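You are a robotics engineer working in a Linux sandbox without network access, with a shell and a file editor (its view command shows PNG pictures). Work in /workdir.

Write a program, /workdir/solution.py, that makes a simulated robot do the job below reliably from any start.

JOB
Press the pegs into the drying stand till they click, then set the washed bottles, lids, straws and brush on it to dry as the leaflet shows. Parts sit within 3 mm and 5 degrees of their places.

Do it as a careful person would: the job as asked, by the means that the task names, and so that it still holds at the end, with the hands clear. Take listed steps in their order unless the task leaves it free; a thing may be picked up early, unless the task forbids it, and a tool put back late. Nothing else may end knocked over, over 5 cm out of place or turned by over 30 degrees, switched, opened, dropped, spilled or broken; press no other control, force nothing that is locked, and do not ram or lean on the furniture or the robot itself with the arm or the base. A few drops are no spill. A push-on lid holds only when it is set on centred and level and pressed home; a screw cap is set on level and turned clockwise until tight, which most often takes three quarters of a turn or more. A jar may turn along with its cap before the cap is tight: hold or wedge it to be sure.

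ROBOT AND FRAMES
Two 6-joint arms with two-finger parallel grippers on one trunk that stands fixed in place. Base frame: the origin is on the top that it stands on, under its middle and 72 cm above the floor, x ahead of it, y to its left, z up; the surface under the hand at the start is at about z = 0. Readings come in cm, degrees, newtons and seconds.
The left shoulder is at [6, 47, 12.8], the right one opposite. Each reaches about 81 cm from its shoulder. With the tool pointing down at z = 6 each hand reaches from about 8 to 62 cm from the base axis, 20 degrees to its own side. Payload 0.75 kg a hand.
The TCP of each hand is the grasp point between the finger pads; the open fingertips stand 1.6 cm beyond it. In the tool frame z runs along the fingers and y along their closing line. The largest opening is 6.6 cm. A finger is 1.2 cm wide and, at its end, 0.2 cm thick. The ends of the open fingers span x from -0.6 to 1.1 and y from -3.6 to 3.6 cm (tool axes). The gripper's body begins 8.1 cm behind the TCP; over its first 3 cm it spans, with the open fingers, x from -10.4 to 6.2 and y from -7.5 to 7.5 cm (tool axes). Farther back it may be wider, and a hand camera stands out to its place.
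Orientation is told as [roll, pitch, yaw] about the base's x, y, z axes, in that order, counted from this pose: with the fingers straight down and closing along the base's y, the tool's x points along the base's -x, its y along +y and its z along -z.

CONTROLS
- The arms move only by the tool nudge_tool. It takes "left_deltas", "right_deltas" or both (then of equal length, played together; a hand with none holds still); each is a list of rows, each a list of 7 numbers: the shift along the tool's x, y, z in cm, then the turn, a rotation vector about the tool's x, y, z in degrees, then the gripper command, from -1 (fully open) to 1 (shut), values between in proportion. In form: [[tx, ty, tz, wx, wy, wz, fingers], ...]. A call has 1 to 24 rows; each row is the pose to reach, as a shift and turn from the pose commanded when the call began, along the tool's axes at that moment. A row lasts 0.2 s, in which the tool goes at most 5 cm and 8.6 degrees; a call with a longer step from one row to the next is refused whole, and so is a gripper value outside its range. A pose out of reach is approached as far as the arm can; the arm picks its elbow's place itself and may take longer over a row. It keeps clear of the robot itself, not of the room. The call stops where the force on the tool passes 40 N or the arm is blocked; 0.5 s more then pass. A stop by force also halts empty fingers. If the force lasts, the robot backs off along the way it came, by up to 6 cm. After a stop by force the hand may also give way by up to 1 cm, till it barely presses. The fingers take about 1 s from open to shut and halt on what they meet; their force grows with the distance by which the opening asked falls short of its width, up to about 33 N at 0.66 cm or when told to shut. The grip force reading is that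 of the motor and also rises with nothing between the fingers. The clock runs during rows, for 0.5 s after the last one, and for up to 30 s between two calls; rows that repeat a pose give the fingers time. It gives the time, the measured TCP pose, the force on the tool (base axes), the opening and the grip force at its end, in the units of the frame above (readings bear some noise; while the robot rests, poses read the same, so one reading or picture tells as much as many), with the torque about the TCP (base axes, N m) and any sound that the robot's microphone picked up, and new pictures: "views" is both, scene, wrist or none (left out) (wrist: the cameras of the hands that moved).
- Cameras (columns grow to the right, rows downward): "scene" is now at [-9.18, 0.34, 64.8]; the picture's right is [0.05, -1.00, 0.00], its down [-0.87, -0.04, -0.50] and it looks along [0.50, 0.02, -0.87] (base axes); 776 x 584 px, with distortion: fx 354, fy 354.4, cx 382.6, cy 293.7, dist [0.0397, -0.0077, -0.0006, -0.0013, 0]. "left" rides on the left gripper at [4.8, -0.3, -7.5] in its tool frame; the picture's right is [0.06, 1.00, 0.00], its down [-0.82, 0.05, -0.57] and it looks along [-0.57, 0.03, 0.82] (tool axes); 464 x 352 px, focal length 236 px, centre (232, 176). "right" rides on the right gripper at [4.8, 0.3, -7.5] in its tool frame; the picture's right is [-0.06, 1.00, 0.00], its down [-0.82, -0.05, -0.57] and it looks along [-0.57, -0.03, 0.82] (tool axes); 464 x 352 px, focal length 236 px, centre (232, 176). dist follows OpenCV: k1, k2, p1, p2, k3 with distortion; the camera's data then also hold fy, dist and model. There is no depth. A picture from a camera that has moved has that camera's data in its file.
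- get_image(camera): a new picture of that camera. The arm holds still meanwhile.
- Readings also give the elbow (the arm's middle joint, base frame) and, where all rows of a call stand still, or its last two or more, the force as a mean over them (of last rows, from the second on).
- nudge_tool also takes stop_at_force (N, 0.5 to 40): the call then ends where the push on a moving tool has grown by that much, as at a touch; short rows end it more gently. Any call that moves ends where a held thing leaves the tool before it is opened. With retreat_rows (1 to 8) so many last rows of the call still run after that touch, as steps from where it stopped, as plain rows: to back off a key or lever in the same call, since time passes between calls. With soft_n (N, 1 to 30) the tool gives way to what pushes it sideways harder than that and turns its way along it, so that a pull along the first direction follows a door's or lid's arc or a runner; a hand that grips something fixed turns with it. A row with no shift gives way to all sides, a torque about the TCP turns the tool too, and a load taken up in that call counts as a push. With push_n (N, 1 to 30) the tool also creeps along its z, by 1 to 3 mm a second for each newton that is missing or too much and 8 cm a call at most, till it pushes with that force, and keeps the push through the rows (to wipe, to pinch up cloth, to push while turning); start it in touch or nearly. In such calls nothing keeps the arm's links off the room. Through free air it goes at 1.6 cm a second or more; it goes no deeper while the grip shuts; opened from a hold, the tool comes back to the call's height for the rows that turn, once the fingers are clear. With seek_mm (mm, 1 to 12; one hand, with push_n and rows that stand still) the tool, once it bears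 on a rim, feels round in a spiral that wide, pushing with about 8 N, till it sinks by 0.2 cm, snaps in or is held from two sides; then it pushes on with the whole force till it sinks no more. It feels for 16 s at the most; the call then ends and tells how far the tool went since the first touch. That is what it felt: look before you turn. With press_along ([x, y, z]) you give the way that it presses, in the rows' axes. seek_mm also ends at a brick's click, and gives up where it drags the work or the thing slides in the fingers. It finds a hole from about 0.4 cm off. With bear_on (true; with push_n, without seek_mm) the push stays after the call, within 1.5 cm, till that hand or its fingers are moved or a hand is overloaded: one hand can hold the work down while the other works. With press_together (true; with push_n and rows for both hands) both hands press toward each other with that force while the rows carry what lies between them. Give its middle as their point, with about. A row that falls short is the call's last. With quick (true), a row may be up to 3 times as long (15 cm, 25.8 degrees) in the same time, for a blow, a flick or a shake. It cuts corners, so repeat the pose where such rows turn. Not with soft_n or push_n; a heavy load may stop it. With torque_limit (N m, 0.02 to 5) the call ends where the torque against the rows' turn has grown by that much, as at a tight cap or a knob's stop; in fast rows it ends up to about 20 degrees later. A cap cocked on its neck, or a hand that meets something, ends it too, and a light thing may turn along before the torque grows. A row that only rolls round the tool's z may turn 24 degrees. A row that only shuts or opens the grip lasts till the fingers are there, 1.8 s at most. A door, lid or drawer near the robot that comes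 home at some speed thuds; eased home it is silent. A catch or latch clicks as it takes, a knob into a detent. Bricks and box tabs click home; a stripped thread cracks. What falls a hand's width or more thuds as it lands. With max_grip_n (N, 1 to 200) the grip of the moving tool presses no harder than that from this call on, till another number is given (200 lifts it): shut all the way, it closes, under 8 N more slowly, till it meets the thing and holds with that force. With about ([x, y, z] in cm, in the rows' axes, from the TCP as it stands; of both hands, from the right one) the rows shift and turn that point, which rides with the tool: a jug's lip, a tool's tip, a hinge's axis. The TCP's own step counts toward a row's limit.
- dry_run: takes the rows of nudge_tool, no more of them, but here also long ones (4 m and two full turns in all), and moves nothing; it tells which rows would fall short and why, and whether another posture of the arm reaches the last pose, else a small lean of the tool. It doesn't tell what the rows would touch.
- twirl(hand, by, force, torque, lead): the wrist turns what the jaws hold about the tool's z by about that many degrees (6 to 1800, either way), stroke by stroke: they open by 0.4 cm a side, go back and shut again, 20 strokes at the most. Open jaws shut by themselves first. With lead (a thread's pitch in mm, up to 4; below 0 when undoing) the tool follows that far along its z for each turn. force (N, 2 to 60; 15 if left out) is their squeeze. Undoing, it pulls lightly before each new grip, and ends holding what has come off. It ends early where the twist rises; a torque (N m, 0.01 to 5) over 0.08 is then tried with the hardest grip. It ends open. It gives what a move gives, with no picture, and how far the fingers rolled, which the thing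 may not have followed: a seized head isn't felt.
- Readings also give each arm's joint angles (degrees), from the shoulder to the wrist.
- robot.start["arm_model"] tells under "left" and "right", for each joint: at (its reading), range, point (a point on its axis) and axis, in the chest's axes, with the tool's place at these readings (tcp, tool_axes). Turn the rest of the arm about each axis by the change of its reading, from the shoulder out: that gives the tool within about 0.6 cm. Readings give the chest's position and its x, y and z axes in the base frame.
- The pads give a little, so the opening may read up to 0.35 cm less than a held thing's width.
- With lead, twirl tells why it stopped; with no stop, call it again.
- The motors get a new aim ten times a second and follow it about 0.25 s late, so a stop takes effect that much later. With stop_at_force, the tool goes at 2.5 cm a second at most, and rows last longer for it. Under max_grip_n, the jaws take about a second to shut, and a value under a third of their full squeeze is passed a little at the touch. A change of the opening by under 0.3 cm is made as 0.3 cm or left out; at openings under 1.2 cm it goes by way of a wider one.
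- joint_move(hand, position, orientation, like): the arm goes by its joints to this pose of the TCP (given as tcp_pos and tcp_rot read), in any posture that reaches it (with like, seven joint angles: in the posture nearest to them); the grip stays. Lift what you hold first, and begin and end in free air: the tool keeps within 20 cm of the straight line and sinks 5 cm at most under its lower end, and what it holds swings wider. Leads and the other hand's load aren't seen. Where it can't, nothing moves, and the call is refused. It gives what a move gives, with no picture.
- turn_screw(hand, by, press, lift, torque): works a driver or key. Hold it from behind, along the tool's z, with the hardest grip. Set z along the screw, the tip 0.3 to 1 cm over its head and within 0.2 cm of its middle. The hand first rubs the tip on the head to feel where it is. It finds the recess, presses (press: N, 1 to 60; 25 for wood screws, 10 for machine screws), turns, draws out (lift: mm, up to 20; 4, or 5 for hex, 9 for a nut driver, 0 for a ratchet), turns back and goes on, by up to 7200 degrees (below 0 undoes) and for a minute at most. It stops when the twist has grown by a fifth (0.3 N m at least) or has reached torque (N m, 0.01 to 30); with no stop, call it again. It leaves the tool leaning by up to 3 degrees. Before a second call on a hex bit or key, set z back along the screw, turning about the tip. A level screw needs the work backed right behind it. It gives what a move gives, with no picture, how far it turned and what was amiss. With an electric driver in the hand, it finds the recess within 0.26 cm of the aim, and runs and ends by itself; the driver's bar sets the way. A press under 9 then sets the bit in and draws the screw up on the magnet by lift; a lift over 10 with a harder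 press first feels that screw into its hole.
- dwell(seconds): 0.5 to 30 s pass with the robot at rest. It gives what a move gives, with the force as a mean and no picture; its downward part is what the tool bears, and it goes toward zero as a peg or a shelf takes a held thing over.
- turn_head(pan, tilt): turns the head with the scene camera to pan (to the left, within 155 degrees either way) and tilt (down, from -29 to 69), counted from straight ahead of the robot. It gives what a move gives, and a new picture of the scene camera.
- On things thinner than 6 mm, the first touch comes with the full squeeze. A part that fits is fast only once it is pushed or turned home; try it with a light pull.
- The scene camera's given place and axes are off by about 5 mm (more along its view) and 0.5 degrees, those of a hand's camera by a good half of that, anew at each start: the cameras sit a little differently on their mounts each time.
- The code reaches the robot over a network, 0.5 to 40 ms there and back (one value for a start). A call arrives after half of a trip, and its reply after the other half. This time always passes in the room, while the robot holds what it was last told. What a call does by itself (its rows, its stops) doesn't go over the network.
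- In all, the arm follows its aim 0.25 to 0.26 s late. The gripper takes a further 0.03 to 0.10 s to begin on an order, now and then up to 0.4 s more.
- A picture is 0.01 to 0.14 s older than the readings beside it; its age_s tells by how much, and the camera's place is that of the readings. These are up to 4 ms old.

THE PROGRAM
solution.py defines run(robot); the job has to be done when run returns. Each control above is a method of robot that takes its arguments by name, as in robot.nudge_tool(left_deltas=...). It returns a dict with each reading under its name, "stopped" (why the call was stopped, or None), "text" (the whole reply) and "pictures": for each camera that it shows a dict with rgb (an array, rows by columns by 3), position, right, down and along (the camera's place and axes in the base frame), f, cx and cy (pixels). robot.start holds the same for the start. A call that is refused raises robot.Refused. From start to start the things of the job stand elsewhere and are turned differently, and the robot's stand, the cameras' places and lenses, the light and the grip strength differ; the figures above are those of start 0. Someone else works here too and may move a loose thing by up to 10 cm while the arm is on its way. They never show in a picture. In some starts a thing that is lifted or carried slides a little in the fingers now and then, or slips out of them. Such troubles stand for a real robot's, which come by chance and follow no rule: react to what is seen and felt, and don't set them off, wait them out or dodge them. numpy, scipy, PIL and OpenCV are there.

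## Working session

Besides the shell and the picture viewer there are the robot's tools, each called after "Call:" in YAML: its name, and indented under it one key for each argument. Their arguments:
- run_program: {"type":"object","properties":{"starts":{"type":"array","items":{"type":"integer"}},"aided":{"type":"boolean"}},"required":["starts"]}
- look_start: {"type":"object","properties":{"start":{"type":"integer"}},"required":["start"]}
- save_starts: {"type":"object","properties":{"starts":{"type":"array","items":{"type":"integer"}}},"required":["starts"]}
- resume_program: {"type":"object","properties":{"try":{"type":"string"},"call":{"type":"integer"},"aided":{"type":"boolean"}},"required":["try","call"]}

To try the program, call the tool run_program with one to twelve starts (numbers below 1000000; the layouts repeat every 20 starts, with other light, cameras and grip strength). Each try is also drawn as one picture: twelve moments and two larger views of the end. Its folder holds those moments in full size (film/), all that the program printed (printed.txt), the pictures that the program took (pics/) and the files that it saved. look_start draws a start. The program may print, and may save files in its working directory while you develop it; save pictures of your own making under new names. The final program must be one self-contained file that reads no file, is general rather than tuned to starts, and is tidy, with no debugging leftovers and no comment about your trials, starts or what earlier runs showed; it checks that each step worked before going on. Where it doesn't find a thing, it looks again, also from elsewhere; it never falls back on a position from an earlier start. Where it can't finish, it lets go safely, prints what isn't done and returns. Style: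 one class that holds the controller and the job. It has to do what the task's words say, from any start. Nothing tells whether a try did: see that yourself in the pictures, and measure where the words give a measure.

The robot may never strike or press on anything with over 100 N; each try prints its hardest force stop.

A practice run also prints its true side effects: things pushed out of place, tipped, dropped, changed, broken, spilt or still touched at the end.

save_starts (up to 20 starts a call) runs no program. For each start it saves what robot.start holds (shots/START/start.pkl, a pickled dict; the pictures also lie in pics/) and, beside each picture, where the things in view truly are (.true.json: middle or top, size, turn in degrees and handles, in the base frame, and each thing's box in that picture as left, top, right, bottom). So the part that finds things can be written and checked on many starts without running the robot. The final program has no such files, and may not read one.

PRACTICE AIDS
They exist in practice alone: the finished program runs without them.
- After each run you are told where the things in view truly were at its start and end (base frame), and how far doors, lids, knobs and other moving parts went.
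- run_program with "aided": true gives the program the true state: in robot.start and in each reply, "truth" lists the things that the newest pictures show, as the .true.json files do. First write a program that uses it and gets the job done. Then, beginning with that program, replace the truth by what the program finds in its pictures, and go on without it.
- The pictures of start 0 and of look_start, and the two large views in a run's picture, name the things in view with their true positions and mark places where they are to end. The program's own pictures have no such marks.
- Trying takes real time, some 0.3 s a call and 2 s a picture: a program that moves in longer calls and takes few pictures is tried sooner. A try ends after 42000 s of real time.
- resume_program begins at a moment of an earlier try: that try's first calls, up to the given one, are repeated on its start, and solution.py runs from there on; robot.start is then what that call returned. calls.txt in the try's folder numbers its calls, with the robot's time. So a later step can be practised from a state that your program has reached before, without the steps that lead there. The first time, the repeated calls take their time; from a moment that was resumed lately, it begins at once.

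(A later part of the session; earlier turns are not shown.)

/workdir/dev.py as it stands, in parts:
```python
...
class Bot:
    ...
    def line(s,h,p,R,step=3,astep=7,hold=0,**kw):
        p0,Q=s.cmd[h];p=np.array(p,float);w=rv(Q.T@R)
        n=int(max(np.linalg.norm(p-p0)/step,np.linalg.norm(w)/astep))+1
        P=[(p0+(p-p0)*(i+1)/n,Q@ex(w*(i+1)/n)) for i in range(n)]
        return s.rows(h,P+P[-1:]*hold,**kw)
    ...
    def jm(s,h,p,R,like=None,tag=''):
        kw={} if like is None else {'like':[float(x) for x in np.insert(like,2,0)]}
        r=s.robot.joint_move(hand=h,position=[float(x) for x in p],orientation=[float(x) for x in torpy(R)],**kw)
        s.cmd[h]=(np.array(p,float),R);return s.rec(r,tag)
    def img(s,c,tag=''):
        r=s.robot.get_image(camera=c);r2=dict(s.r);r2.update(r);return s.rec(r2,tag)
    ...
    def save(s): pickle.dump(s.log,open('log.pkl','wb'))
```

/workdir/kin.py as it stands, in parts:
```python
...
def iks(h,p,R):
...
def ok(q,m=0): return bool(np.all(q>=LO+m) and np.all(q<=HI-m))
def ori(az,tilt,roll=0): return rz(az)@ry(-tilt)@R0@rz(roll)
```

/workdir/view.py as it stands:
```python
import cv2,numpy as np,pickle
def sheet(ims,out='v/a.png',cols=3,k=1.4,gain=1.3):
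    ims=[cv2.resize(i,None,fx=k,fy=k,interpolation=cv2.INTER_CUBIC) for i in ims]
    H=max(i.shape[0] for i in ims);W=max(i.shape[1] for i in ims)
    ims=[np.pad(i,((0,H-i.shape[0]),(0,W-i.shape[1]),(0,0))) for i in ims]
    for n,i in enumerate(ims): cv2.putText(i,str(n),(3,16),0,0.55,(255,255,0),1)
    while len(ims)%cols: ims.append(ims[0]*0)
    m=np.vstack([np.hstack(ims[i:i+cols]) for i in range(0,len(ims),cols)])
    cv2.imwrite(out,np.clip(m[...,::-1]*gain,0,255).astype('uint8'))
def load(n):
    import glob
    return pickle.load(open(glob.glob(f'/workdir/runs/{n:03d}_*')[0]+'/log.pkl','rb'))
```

View /workdir/v/a.png

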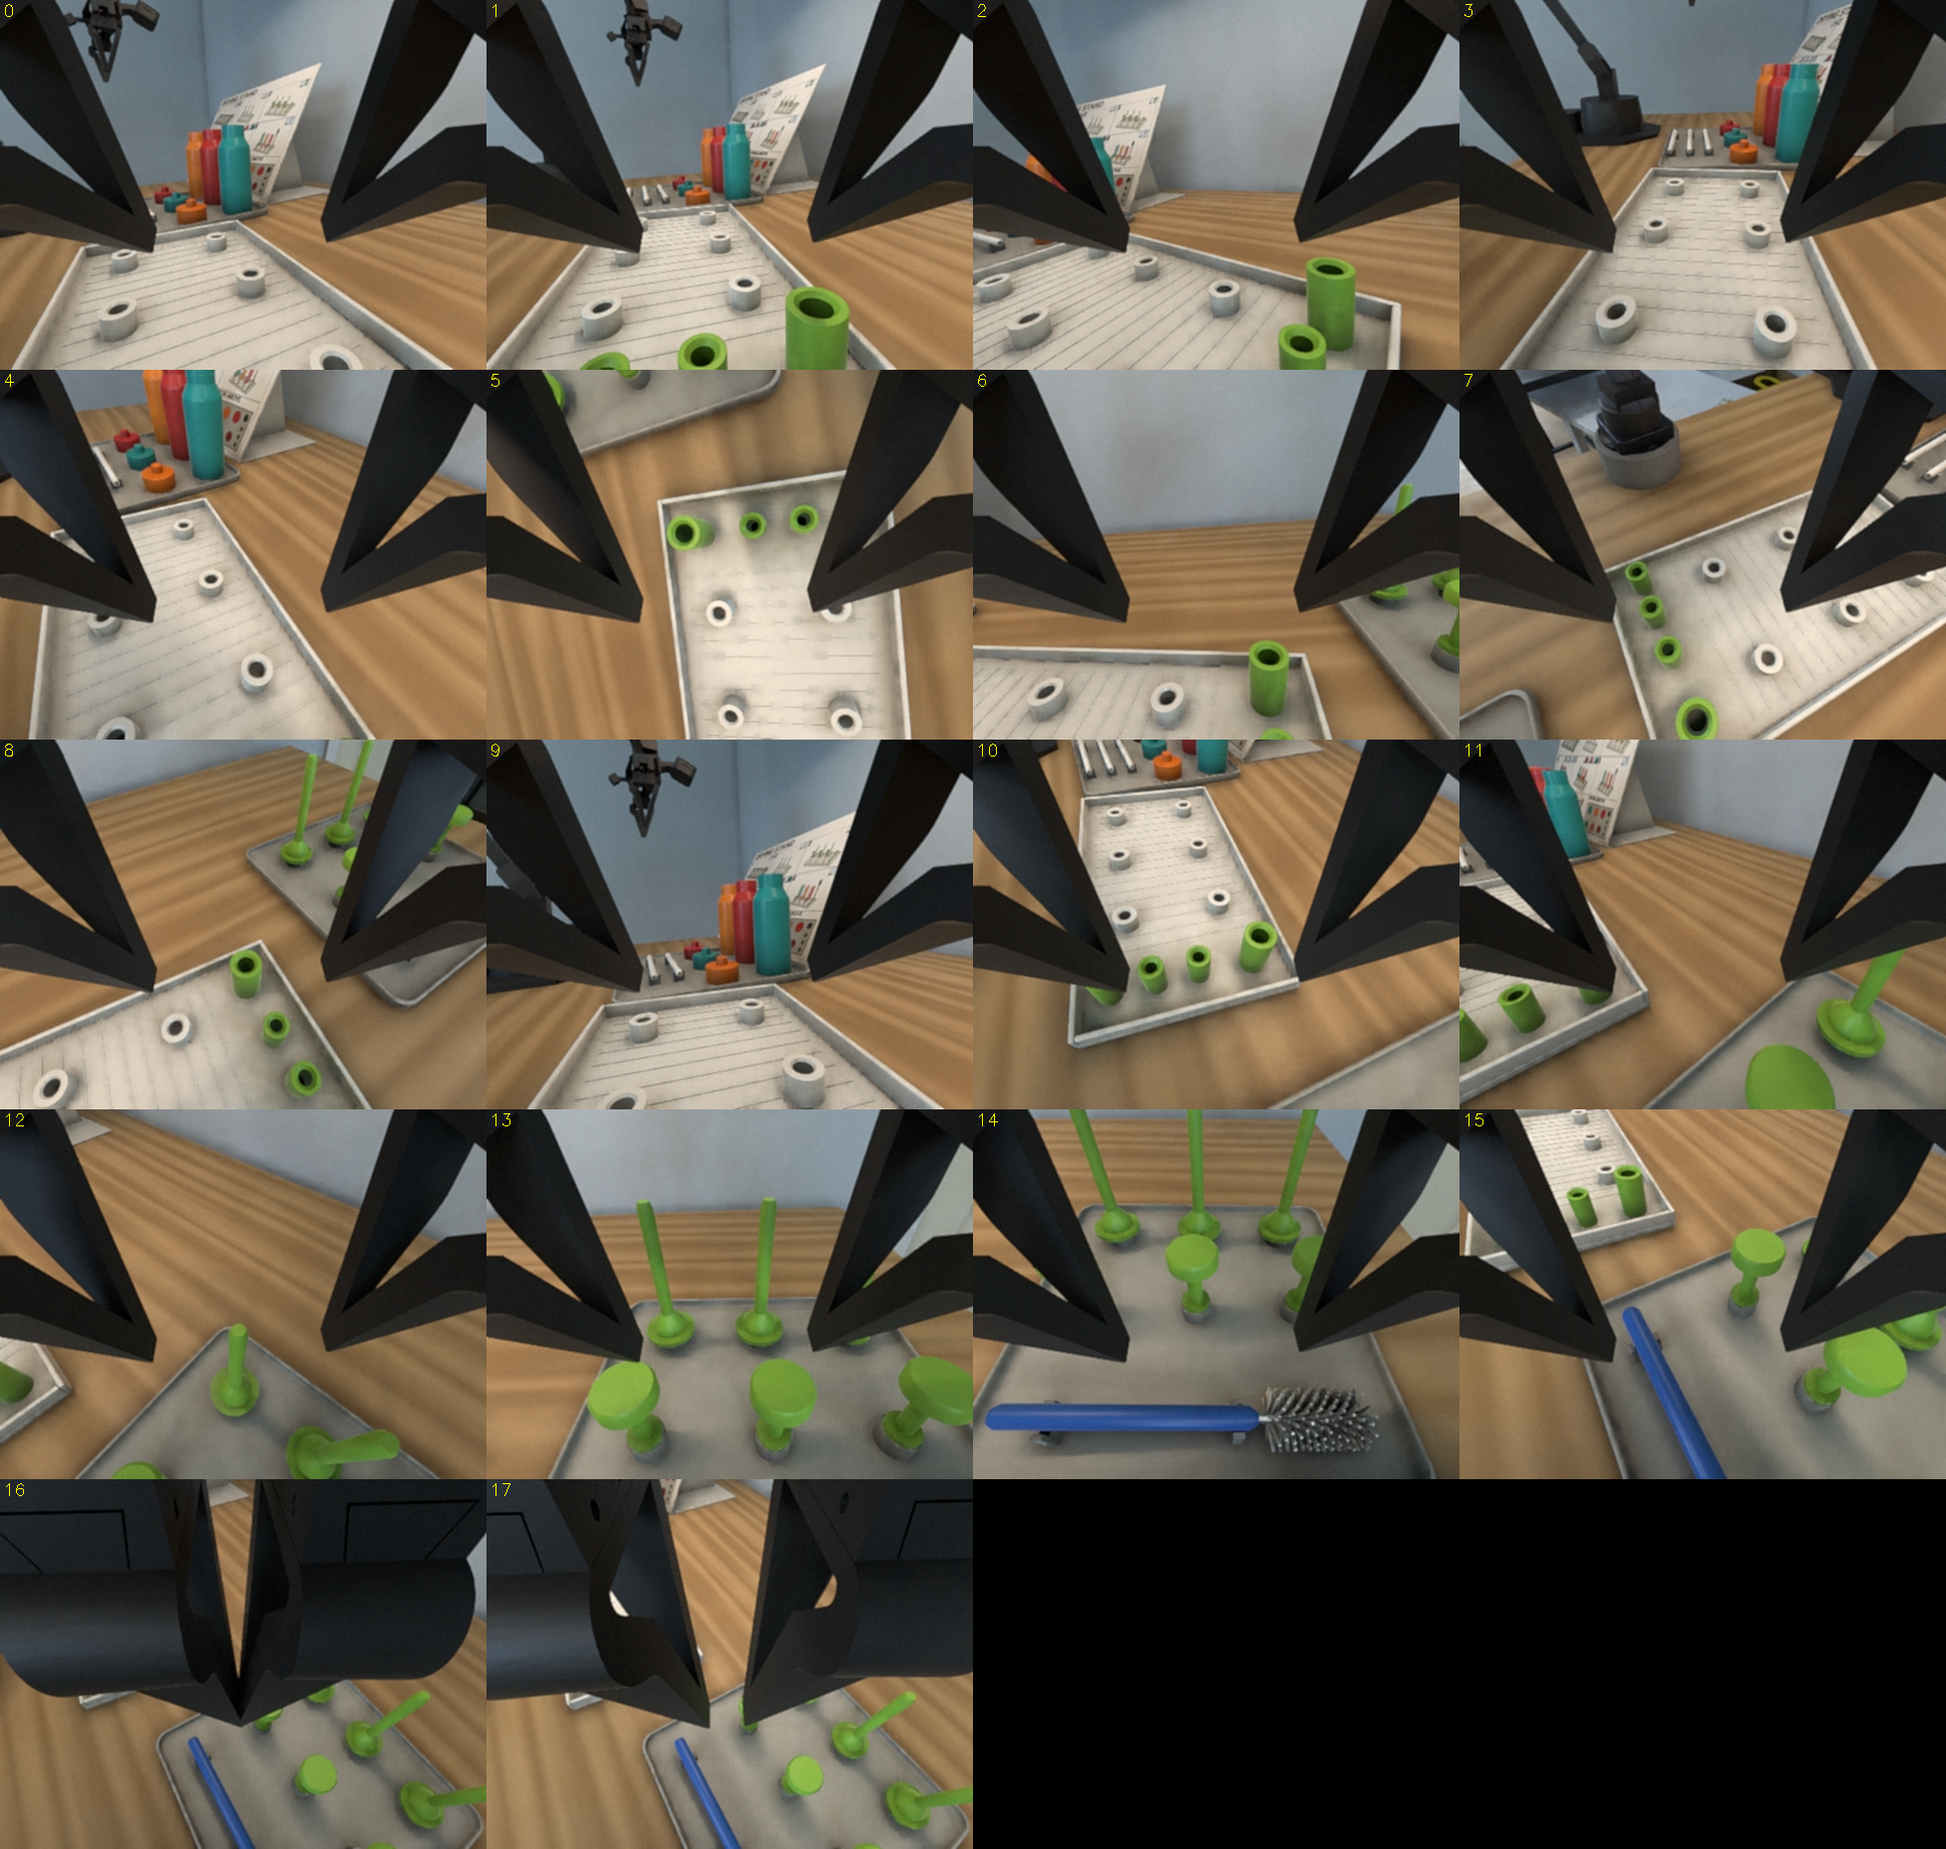

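```bash
cd /workdir; cat > t1.py <<'E'
from view import *; from kin import *
np.set_printoptions(precision=2,suppress=True,linewidth=170)
log=load(3);c=log[-1]['pictures']['scene']
k=1856/560
uv=lambda p:(np.array(p,float)-[0,704]+.5)/k-.5+[140,150]
o=np.array([24.2,2.9,0]);R=rz(-98)
for n,p,z in (('corner',[[548,1040],[1017,1096],[997,1340],[477,1271]],1.5),('sock',[[600,1098],[730,1113],[862,1131],[568,1218],[705,1236],[843,1254]],1.4),('tube',[[961,1181],[957,1231],[952,1283]],3.2),('big',[[970,1107]],4.8)):
    print(n,(onz(c,uv(p),z)-o)@R)
log=load(4);P=[r['pictures']['right']['rgb'][::-1,::-1] for r in log if r['tag'] in('stand','tray','shut','half')]
sheet([P[1][240:352,180:400],P[3][260:352,110:330],P[13][170:352,60:280],P[11][190:352,250:464],P[14][100:220,100:320],P[14][250:352,0:220],P[14][250:352,200:420],P[12][190:352,180:400]],cols=2,k=4,gain=1.15)
E
python3 t1.py
```

```text
corner [[-15.09   8.35   1.5 ]
 [ 15.3    8.32   1.5 ]
 [ 15.08  -8.18   1.5 ]
 [-15.25  -8.13   1.5 ]]
sock [[-10.82   4.55   1.4 ]
 [ -2.5    4.61   1.4 ]
 [  5.88   4.47   1.4 ]
 [-10.85  -3.99   1.4 ]
 [ -2.53  -4.02   1.4 ]
 [  5.75  -4.05   1.4 ]]
tube [[12.14  0.81  3.2 ]
 [12.17 -2.5   3.2 ]
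 [12.14 -5.79  3.2 ]]
big [[12.16  5.    4.8 ]]
```

View /workdir/v/a.png

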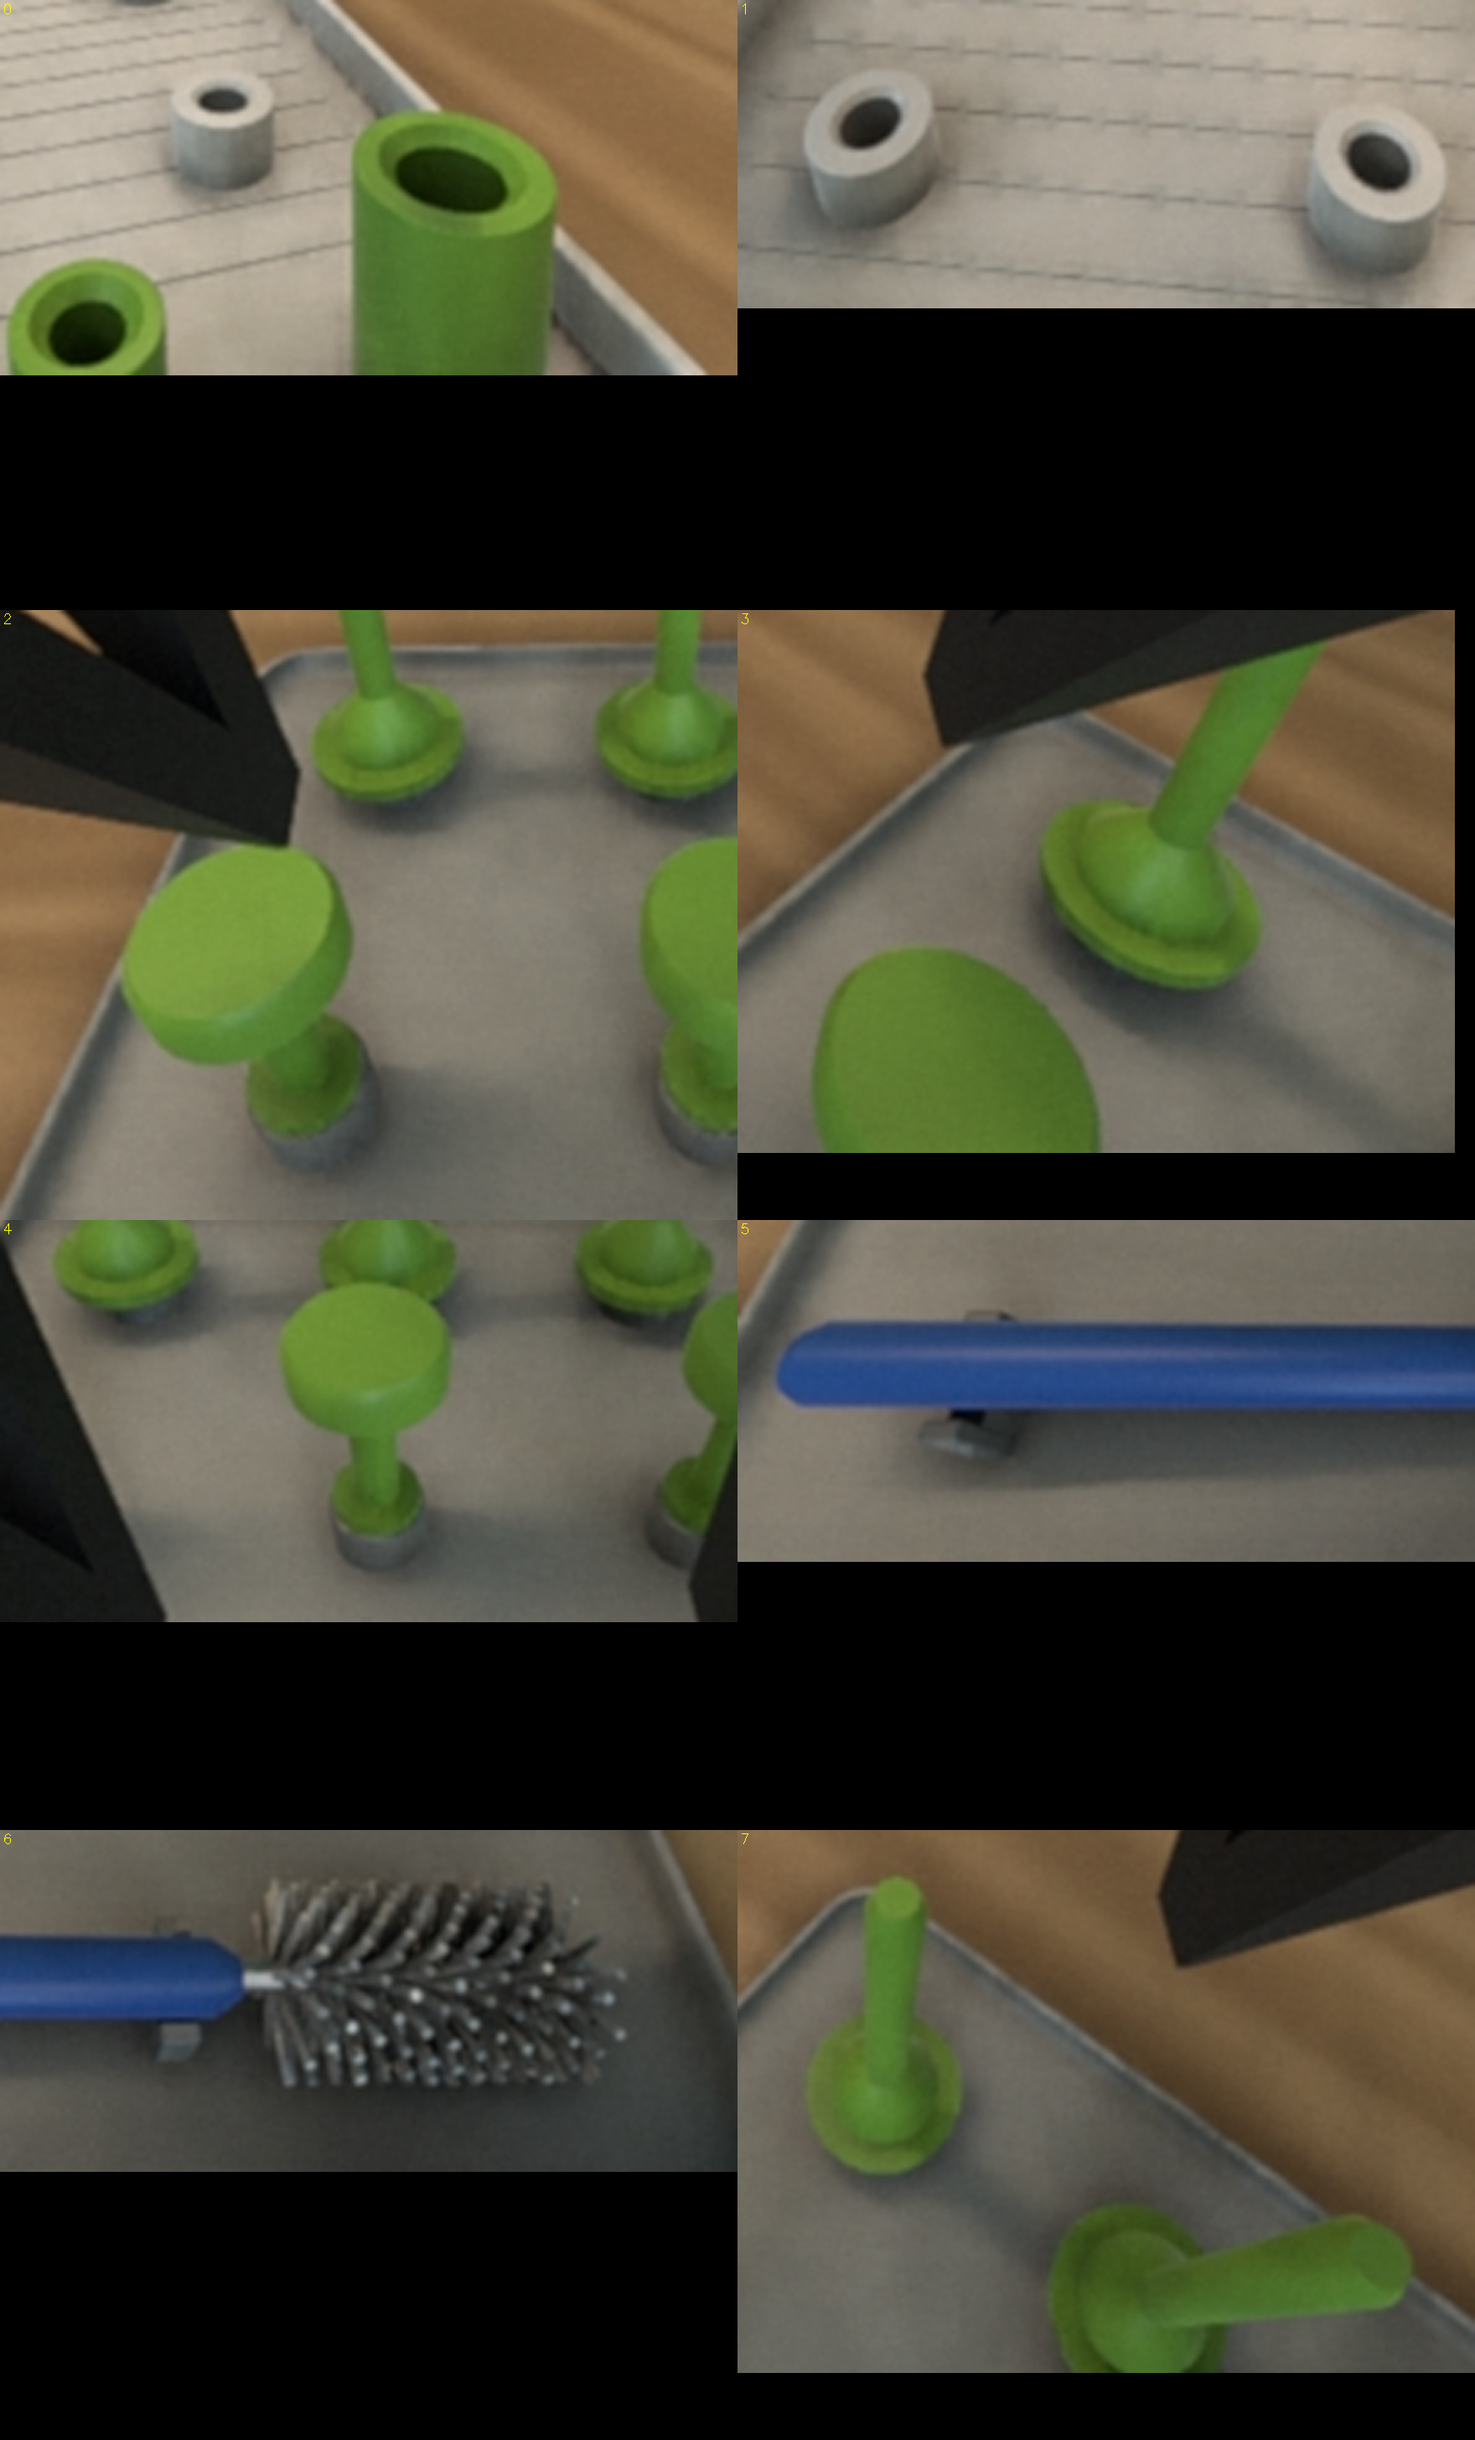

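```bash
cd /workdir; cat > solution.py <<'E'
import sys; sys.path.insert(0,'/workdir')
from dev import *
def run(robot):
    b=Bot(robot)
    try:
        b.jm('right',[25,-45,28],ori(0,0));b.img('scene','scene')
        h='left'
        def visit(P,az,tilt,roll,tag,up=22):
            R=ori(az,tilt,roll);P=np.array(P,float)
            Q=[q for q in iks(h,P,R) if ok(q)]
            if not Q: print('no',P,az,tilt,roll);return
            b.jm(h,[*P[:2],up],R,like=Q[0]);b.line(h,P,R,views='both',hold=2,tag=tag);b.line(h,[*P[:2],up],R)
        b.line(h,[25,20,28],ori(0,0))
        for a in (([25,6,9],-60,45,0),([24,10,10],-80,30,0),([24,3,12],-60,10,0),([24,8,12],0,20,0),([24,8,14],-60,0,-90),([24,8,14],-60,0,90),([22,-2,11],-70,50,0),([25,12,12],-70,0,0),([24,8,12],-60,40,150),([22,0,13],-70,80,0)): visit(*a,'stand')
        for a in (([23,34,8],0,0,0),([27,34,9],0,20,0),([23,28,7],-90,0,0),([22,38,8],-90,30,0),([31,34,12],0,35,0),([32,30,19],0,10,0),([36,34,21],0,0,0),([30,14,12],60,10,0)): visit(*a,'ltray',24)
        b.jm(h,[25,45,28],ori(0,0));b.img('scene','scene')
        h='right'
        b.jm(h,[29.7,-24.7,22],ori(0,0));b.line(h,[29.7,-24.7,10],ori(0,0),hold=2,views='both',tag='rtray')
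        b.line(h,[29.7,-24.7,22],ori(0,0));b.line(h,[37.8,-32.6,22],ori(0,0),hold=2,views='both',tag='rtray')
        b.line(h,[37.8,-32.6,16],ori(0,0),hold=2,views='both',tag='rtray');b.line(h,[37.8,-32.6,24],ori(0,0))
        for a in (([26,-32,12],0,30,0),([30,-20,19],-60,0,0),([33,-42,18],80,10,0),([22,-31,12],0,-10,0)): visit(*a,'rtray',24)
    finally: b.save()
E
cat > vis.py <<'E'
import numpy as np, cv2
from types import SimpleNamespace as NS
NONE,GREEN,TEAL,ORANGE,RED,BLUE,WHITE,DARK,STAND,GREY,OTHER=range(11)

def solid(rows,at=(0.,0.)):
    """A solid of revolution from rows (height, radius, colour of the strip that begins there)."""
    a=np.array(rows,float);h,r=a[:,0],a[:,1];dh,dr=np.diff(h),np.diff(r)
    dh=np.where(abs(dh)<1e-3,1e-3,dh);n=np.hypot(dh,dr)
    return NS(h=h,r=r,colour=a[:-1,2].astype(int),dh=dh,dr=dr,slope=dr/dh,nr=dh/n,nh=-dr/n,length=n,
              lo=np.minimum(h[:-1],h[:-1]+dh),hi=np.maximum(h[:-1],h[:-1]+dh),at=np.array([*at,0.]))

def project(cam,P):
    q=(P-cam.t)@cam.R
    return q[...,:2]/np.maximum(q[...,2:],.5)*cam.f+cam.c,q[...,2]

def rays(cam,uv):
    return np.concatenate([(uv-cam.c)/cam.f,np.ones(uv.shape[:-1]+(1,))],-1)@cam.R.T

def cast(cam,uv,placed):
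    D=rays(cam,uv);depth=np.full(len(uv),1e3);colour=np.zeros(len(uv),int)
    for p in placed:
        i=np.flatnonzero(((uv>=p.box[0])&(uv<=p.box[1])).all(1))
        if not len(i): continue
        s=p.solid;a=(cam.t-p.t)@p.R;d=D[i]@p.R;dz=d[:,2:]
        e=s.r[:-1]+s.slope*(a[2]-s.h[:-1])
        A=(d[:,:2]**2).sum(1)[:,None]-(s.slope*dz)**2;B=(d[:,:2]@a[:2])[:,None]-s.slope*e*dz
        disc=B*B-A*(a[:2]@a[:2]-e*e);root=np.sqrt(np.maximum(disc,0))
        t=np.stack([-B-root,-B+root])/np.where(abs(A)<1e-12,1e-12,A);h=a[2]+t*dz
        t=np.where((disc>0)&(t>.5)&(h>=s.lo)&(h<=s.hi),t,1e3).min(0)
        k=t.argmin(1);t=t.min(1);m=t<depth[i]
        depth[i[m]]=t[m];colour[i[m]]=s.colour[k[m]]
    return depth,colour

CORNERS=np.array([[x,y,z] for x in(-1,1) for y in(-1,1) for z in(0,1)],float)
def place(cam,s,R,t,owner=None):
    t=t+R@s.at;m=s.r.max()
    uv,z=project(cam,(CORNERS*[m,m,np.ptp(s.h)]+[0,0,s.h.min()])@R.T+t)
    box=np.array([uv.min(0),uv.max(0)])
    if z.max()<1 or (box[1]<-60).any() or (box[0]>cam.size+60).any(): return None
    return NS(solid=s,R=R,t=t,box=box,owner=owner,scale=cam.f/max(z.mean(),4))

def outline(cam,p,gap):
    """Points on the rims and sides where the solid may show an edge, their tangents and profile places."""
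    s=p.solid;a=(cam.t-p.t)@p.R;rho=np.hypot(a[0],a[1])+1e-9;phi0=np.arctan2(a[1],a[0])
    base=s.nh*(a[2]-s.h[:-1])-s.nr*s.r[:-1];P,T,W=[],[],[]
    for i in range(1,len(s.h)-1):
        if s.r[i]<.05: continue
        n=int(np.clip(2*np.pi*s.r[i]*p.scale/gap,10,48));phi=(np.arange(n)+.5)*2*np.pi/n
        f0,f1=(s.nr[k]*rho*np.cos(phi)+base[k]>0 for k in(i-1,i))
        phi=phi[(f0|f1) if s.colour[i-1]!=s.colour[i] else f0!=f1]+phi0
        c,n=np.cos(phi),np.sin(phi)
        P.append(np.c_[s.r[i]*c,s.r[i]*n,0*c+s.h[i]]);T.append(np.c_[-n,c,0*c]);W.append(0*c+i)
    for k in np.flatnonzero(abs(base)<abs(s.nr)*rho):
        n=int(np.clip(s.length[k]*p.scale/gap+.5,0,24));w=(np.arange(n)+.5)/max(n,1)
        for side in(1,-1):
            phi=phi0+side*np.arccos(-base[k]/(s.nr[k]*rho));c,n=np.cos(phi),np.sin(phi);r=s.r[k]+w*s.dr[k]
            P.append(np.c_[r*c,r*n,s.h[k]+w*s.dh[k]]);T.append(np.tile([s.dr[k]*c,s.dr[k]*n,s.dh[k]],(len(w),1)));W.append(k+w)
    return np.vstack(P)@p.R.T+p.t,np.vstack(T)@p.R.T,np.hstack(W)

def box_outline(cam,R,t,half,height,n=14):
    a=(cam.t-t)@R;P,T,W=[],[],[];w=np.linspace(-.93,.93,n)
    for ax in(0,1):
        for side in(1,-1):
            q=np.zeros((n,3));q[:,ax]=side*half[ax];q[:,1-ax]=w*half[1-ax]
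            front=side*a[ax]>half[ax];q[:,2]=0 if front else height
            P.append(q);T.append(np.tile(np.eye(3)[1-ax],(n,1)));W.append(np.full(n,ax+2*front))
    return np.vstack(P)@R.T+t,np.vstack(T)@R.T,np.hstack(W)

def image_normals(cam,P,T):
    n=(np.cross(T,P-cam.t)@cam.R)[:,:2]
    return n/(np.linalg.norm(n,axis=1)[:,None]+1e-12)

def sample(img,uv):
    s=uv.shape[:-1];m=uv.reshape(s[0],-1,2).astype(np.float32)
    return cv2.remap(img,m,None,cv2.INTER_LINEAR,borderMode=cv2.BORDER_REPLICATE).reshape(s+img.shape[2:])
E
```

```text
(no output)
```

Call:
run_program:
  starts: [0,5,9,14]

```text
start 0: the program ran to its end; ended at 127 s after 77 calls; force stops 0; side effects: none; picture: runs/005_start0/film.png
truly, at the start (base frame, cm): drying stand base middle [24.2, 2.9, 2.4], turned -98.0 degrees; teal open bottle middle [39.7, 25.5, 7.4], turned -1.0 degrees; teal bottle lid middle [32.0, 33.9, 2.1], turned -1.0 degrees; thick straw middle [20.2, 34.0, 1.8], turned -1.0 degrees; orange open bottle middle [40.0, 41.9, 7.4], turned -1.0 degrees; orange bottle lid middle [31.9, 25.7, 2.1], turned -1.0 degrees; thick straw middle [23.4, 34.0, 1.8], turned -1.0 degrees; red open bottle middle [39.8, 33.7, 7.4], turned -1.0 degrees; red bottle lid middle [32.2, 42.1, 2.1], turned -1.0 degrees; thick straw middle [26.6, 33.9, 1.8], turned -1.0 degrees; small brush middle [21.5, -31.6, 2.5], turned 86.0 degrees; tall peg middle [38.2, -25.1, 6.6], turned -3.0 degrees; mushroom peg middle [29.7, -24.7, 3.7], turned -3.0 degrees; tall peg middle [37.8, -32.6, 6.6], turned -3.0 degrees; mushroom peg middle [29.3, -32.1, 3.7], turned -3.0 degrees; tall peg middle [37.4, -40.1, 6.6], turned -3.0 degrees
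truly, at the end (base frame, cm): drying stand base middle [24.2, 2.9, 2.4], turned -98.0 degrees; teal open bottle middle [39.7, 25.5, 7.4], turned -1.0 degrees; teal bottle lid middle [32.0, 33.9, 2.1], turned -1.0 degrees; thick straw middle [20.2, 34.0, 1.8], turned -1.0 degrees; orange open bottle middle [40.0, 41.9, 7.4], turned -1.0 degrees; orange bottle lid middle [31.9, 25.7, 2.1], turned -1.0 degrees; thick straw middle [23.4, 34.0, 1.8], turned -1.0 degrees; red open bottle middle [39.8, 33.7, 7.4], turned -1.0 degrees; red bottle lid middle [32.2, 42.1, 2.1], turned -1.0 degrees; thick straw middle [26.6, 33.9, 1.8], turned -1.0 degrees; small brush middle [21.5, -31.6, 2.5], turned 86.0 degrees; tall peg middle [38.2, -25.1, 6.6], turned -3.0 degrees; mushroom peg middle [29.7, -24.7, 3.7], turned -3.0 degrees; tall peg middle [37.8, -32.6, 6.6], turned -3.0 degrees; mushroom peg middle [29.3, -32.1, 3.7], turned -3.0 degrees; tall peg middle [37.4, -40.1, 6.6], turned -3.0 degrees

start 5: the program ran to its end; ended at 125 s after 77 calls; force stops 0; side effects: none; picture: runs/005_start5/film.png
truly, at the start (base frame, cm): drying stand base middle [26.2, -0.1, 2.4], turned -86.0 degrees; teal open bottle middle [39.0, 25.4, 7.4], turned -4.0 degrees; teal bottle lid middle [31.9, 34.1, 2.1], turned -4.0 degrees; thick straw middle [20.0, 35.1, 1.8], turned -4.0 degrees; orange open bottle middle [40.3, 41.7, 7.4], turned -4.0 degrees; orange bottle lid middle [31.2, 26.0, 2.1], turned -4.0 degrees; thick straw middle [23.2, 34.8, 1.8], turned -4.0 degrees; red open bottle middle [39.6, 33.6, 7.4], turned -4.0 degrees; red bottle lid middle [32.5, 42.3, 2.1], turned -4.0 degrees; thick straw middle [26.4, 34.6, 1.8], turned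 -4.0 degrees; small brush middle [21.5, -37.7, 2.5], turned 98.0 degrees; tall peg middle [36.5, -27.9, 6.6], turned 9.0 degrees; mushroom peg middle [28.1, -29.2, 3.7], turned 9.0 degrees; tall peg middle [37.6, -35.3, 6.6], turned 9.0 degrees; mushroom peg middle [29.2, -36.7, 3.7], turned 9.0 degrees; tall peg middle [38.8, -42.7, 6.6], turned 9.0 degrees
truly, at the end (base frame, cm): drying stand base middle [26.2, -0.1, 2.4], turned -86.0 degrees; teal open bottle middle [39.0, 25.4, 7.4], turned -4.0 degrees; teal bottle lid middle [31.9, 34.1, 2.1], turned -4.0 degrees; thick straw middle [20.0, 35.1, 1.8], turned -4.0 degrees; orange open bottle middle [40.3, 41.7, 7.4], turned -4.0 degrees; orange bottle lid middle [31.2, 26.0, 2.1], turned -4.0 degrees; thick straw middle [23.2, 34.8, 1.8], turned -4.0 degrees; red open bottle middle [39.6, 33.6, 7.4], turned -4.0 degrees; red bottle lid middle [32.5, 42.3, 2.1], turned -4.0 degrees; thick straw middle [26.4, 34.6, 1.8], turned -4.0 degrees; small brush middle [21.5, -37.7, 2.5], turned 98.0 degrees; tall peg middle [36.5, -27.9, 6.6], turned 9.0 degrees; mushroom peg middle [28.1, -29.2, 3.7], turned 9.0 degrees; tall peg middle [37.6, -35.3, 6.6], turned 9.0 degrees; mushroom peg middle [29.2, -36.7, 3.7], turned 9.0 degrees; tall peg middle [38.8, -42.7, 6.6], turned 9.0 degrees

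start 9: the program ran to its end; ended at 126 s after 77 calls; force stops 0; side effects: none; picture: runs/005_start9/film.png
truly, at the start (base frame, cm): drying stand base middle [26.5, -0.7, 2.4], turned -90.0 degrees; teal open bottle middle [39.6, 23.3, 7.4], turned 0.0 degrees; teal bottle lid middle [31.8, 31.5, 2.1], turned 0.0 degrees; thick straw middle [19.9, 31.5, 1.8], turned 0.0 degrees; orange open bottle middle [39.6, 39.7, 7.4], turned 0.0 degrees; orange bottle lid middle [31.8, 23.3, 2.1], turned 0.0 degrees; thick straw middle [23.1, 31.5, 1.8], turned 0.0 degrees; red open bottle middle [39.6, 31.5, 7.4], turned 0.0 degrees; red bottle lid middle [31.8, 39.7, 2.1], turned 0.0 degrees; thick straw middle [26.3, 31.5, 1.8], turned 0.0 degrees; small brush middle [22.3, -33.1, 2.5], turned 82.0 degrees; tall peg middle [39.4, -27.7, 6.6], turned -7.0 degrees; mushroom peg middle [31.0, -26.7, 3.7], turned -7.0 degrees; tall peg middle [38.5, -35.1, 6.6], turned -7.0 degrees; mushroom peg middle [30.1, -34.1, 3.7], turned -7.0 degrees; tall peg middle [37.6, -42.6, 6.6], turned -7.0 degrees
truly, at the end (base frame, cm): drying stand base middle [26.5, -0.7, 2.4], turned -90.0 degrees; teal open bottle middle [39.6, 23.3, 7.4], turned 0.0 degrees; teal bottle lid middle [31.8, 31.5, 2.1], turned 0.0 degrees; thick straw middle [19.9, 31.5, 1.8], turned 0.0 degrees; orange open bottle middle [39.6, 39.7, 7.4], turned 0.0 degrees; orange bottle lid middle [31.8, 23.3, 2.1], turned 0.0 degrees; thick straw middle [23.1, 31.5, 1.8], turned 0.0 degrees; red open bottle middle [39.6, 31.5, 7.4], turned 0.0 degrees; red bottle lid middle [31.8, 39.7, 2.1], turned 0.0 degrees; thick straw middle [26.3, 31.5, 1.8], turned 0.0 degrees; small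 brush middle [22.3, -33.1, 2.5], turned 82.0 degrees; tall peg middle [39.4, -27.7, 6.6], turned -7.0 degrees; mushroom peg middle [31.0, -26.7, 3.7], turned -7.0 degrees; tall peg middle [38.5, -35.1, 6.6], turned -7.0 degrees; mushroom peg middle [30.1, -34.1, 3.7], turned -7.0 degrees; tall peg middle [37.6, -42.6, 6.6], turned -7.0 degrees

start 14: the program ran to its end; ended at 125 s after 77 calls; force stops 0; side effects: none; picture: runs/005_start14/film.png
truly, at the start (base frame, cm): drying stand base middle [24.7, 1.4, 2.4], turned -92.0 degrees; teal open bottle middle [39.2, 25.6, 7.4], turned -1.0 degrees; teal bottle lid middle [31.5, 33.9, 2.1], turned -1.0 degrees; thick straw middle [19.6, 34.1, 1.8], turned -1.0 degrees; orange open bottle middle [39.4, 42.0, 7.4], turned -1.0 degrees; orange bottle lid middle [31.4, 25.7, 2.1], turned -1.0 degrees; thick straw middle [22.8, 34.1, 1.8], turned -1.0 degrees; red open bottle middle [39.3, 33.8, 7.4], turned -1.0 degrees; red bottle lid middle [31.6, 42.1, 2.1], turned -1.0 degrees; thick straw middle [26.0, 34.0, 1.8], turned -1.0 degrees; small brush middle [20.3, -36.1, 2.5], turned 108.0 degrees; tall peg middle [33.4, -23.9, 6.6], turned 19.0 degrees; mushroom peg middle [25.3, -26.6, 3.7], turned 19.0 degrees; tall peg middle [35.8, -31.0, 6.6], turned 19.0 degrees; mushroom peg middle [27.7, -33.7, 3.7], turned 19.0 degrees; tall peg middle [38.2, -38.1, 6.6], turned 19.0 degrees
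truly, at the end (base frame, cm): drying stand base middle [24.7, 1.4, 2.4], turned -92.0 degrees; teal open bottle middle [39.2, 25.6, 7.4], turned -1.0 degrees; teal bottle lid middle [31.5, 33.9, 2.1], turned -1.0 degrees; thick straw middle [19.6, 34.1, 1.8], turned -1.0 degrees; orange open bottle middle [39.4, 42.0, 7.4], turned -1.0 degrees; orange bottle lid middle [31.4, 25.7, 2.1], turned -1.0 degrees; thick straw middle [22.8, 34.1, 1.8], turned -1.0 degrees; red open bottle middle [39.3, 33.8, 7.4], turned -1.0 degrees; red bottle lid middle [31.6, 42.1, 2.1], turned -1.0 degrees; thick straw middle [26.0, 34.0, 1.8], turned -1.0 degrees; small brush middle [20.3, -36.1, 2.5], turned 108.0 degrees; tall peg middle [33.4, -23.9, 6.6], turned 19.0 degrees; mushroom peg middle [25.3, -26.6, 3.7], turned 19.0 degrees; tall peg middle [35.8, -31.0, 6.6], turned 19.0 degrees; mushroom peg middle [27.7, -33.7, 3.7], turned 19.0 degrees; tall peg middle [38.2, -38.1, 6.6], turned 19.0 degrees
```

```bash
cd /workdir; cat > view.py <<'E'
import cv2,numpy as np,pickle,glob
def sheet(ims,out='v/a.png',cols=3,k=1.4,gain=1.25,names=None):
    ims=[cv2.resize(np.ascontiguousarray(i),None,fx=k,fy=k,interpolation=cv2.INTER_CUBIC if k>=1 else cv2.INTER_AREA) if k!=1 else np.ascontiguousarray(i) for i in ims]
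    H=max(i.shape[0] for i in ims);W=max(i.shape[1] for i in ims)
    ims=[np.pad(i,((0,H-i.shape[0]),(0,W-i.shape[1]),(0,0))) for i in ims]
    for n,i in enumerate(ims): cv2.putText(i,str(names[n] if names else n),(3,16),0,0.5,(255,255,0),1)
    while len(ims)%cols: ims.append(ims[0]*0)
    m=np.vstack([np.hstack(ims[i:i+cols]) for i in range(0,len(ims),cols)])
    cv2.imwrite(out,np.clip(m[...,::-1]*gain,0,255).astype('uint8'))
def load(n,s='*'):
    return pickle.load(open(glob.glob(f'/workdir/runs/{n:03d}_start{s}')[0]+'/log.pkl','rb'))
E
python3 -c "
from view import *
log=load(5,0)
P=[r['pictures']['left']['rgb'][::-1,::-1] for r in log if r['tag']=='ltray']
S=[r['pictures']['left']['rgb'][::-1,::-1] for r in log if r['tag']=='stand']
sheet([P[0],P[1],P[2],P[3],P[5],S[-1]],cols=3,k=1.15)
"
```

```text
(no output)
```

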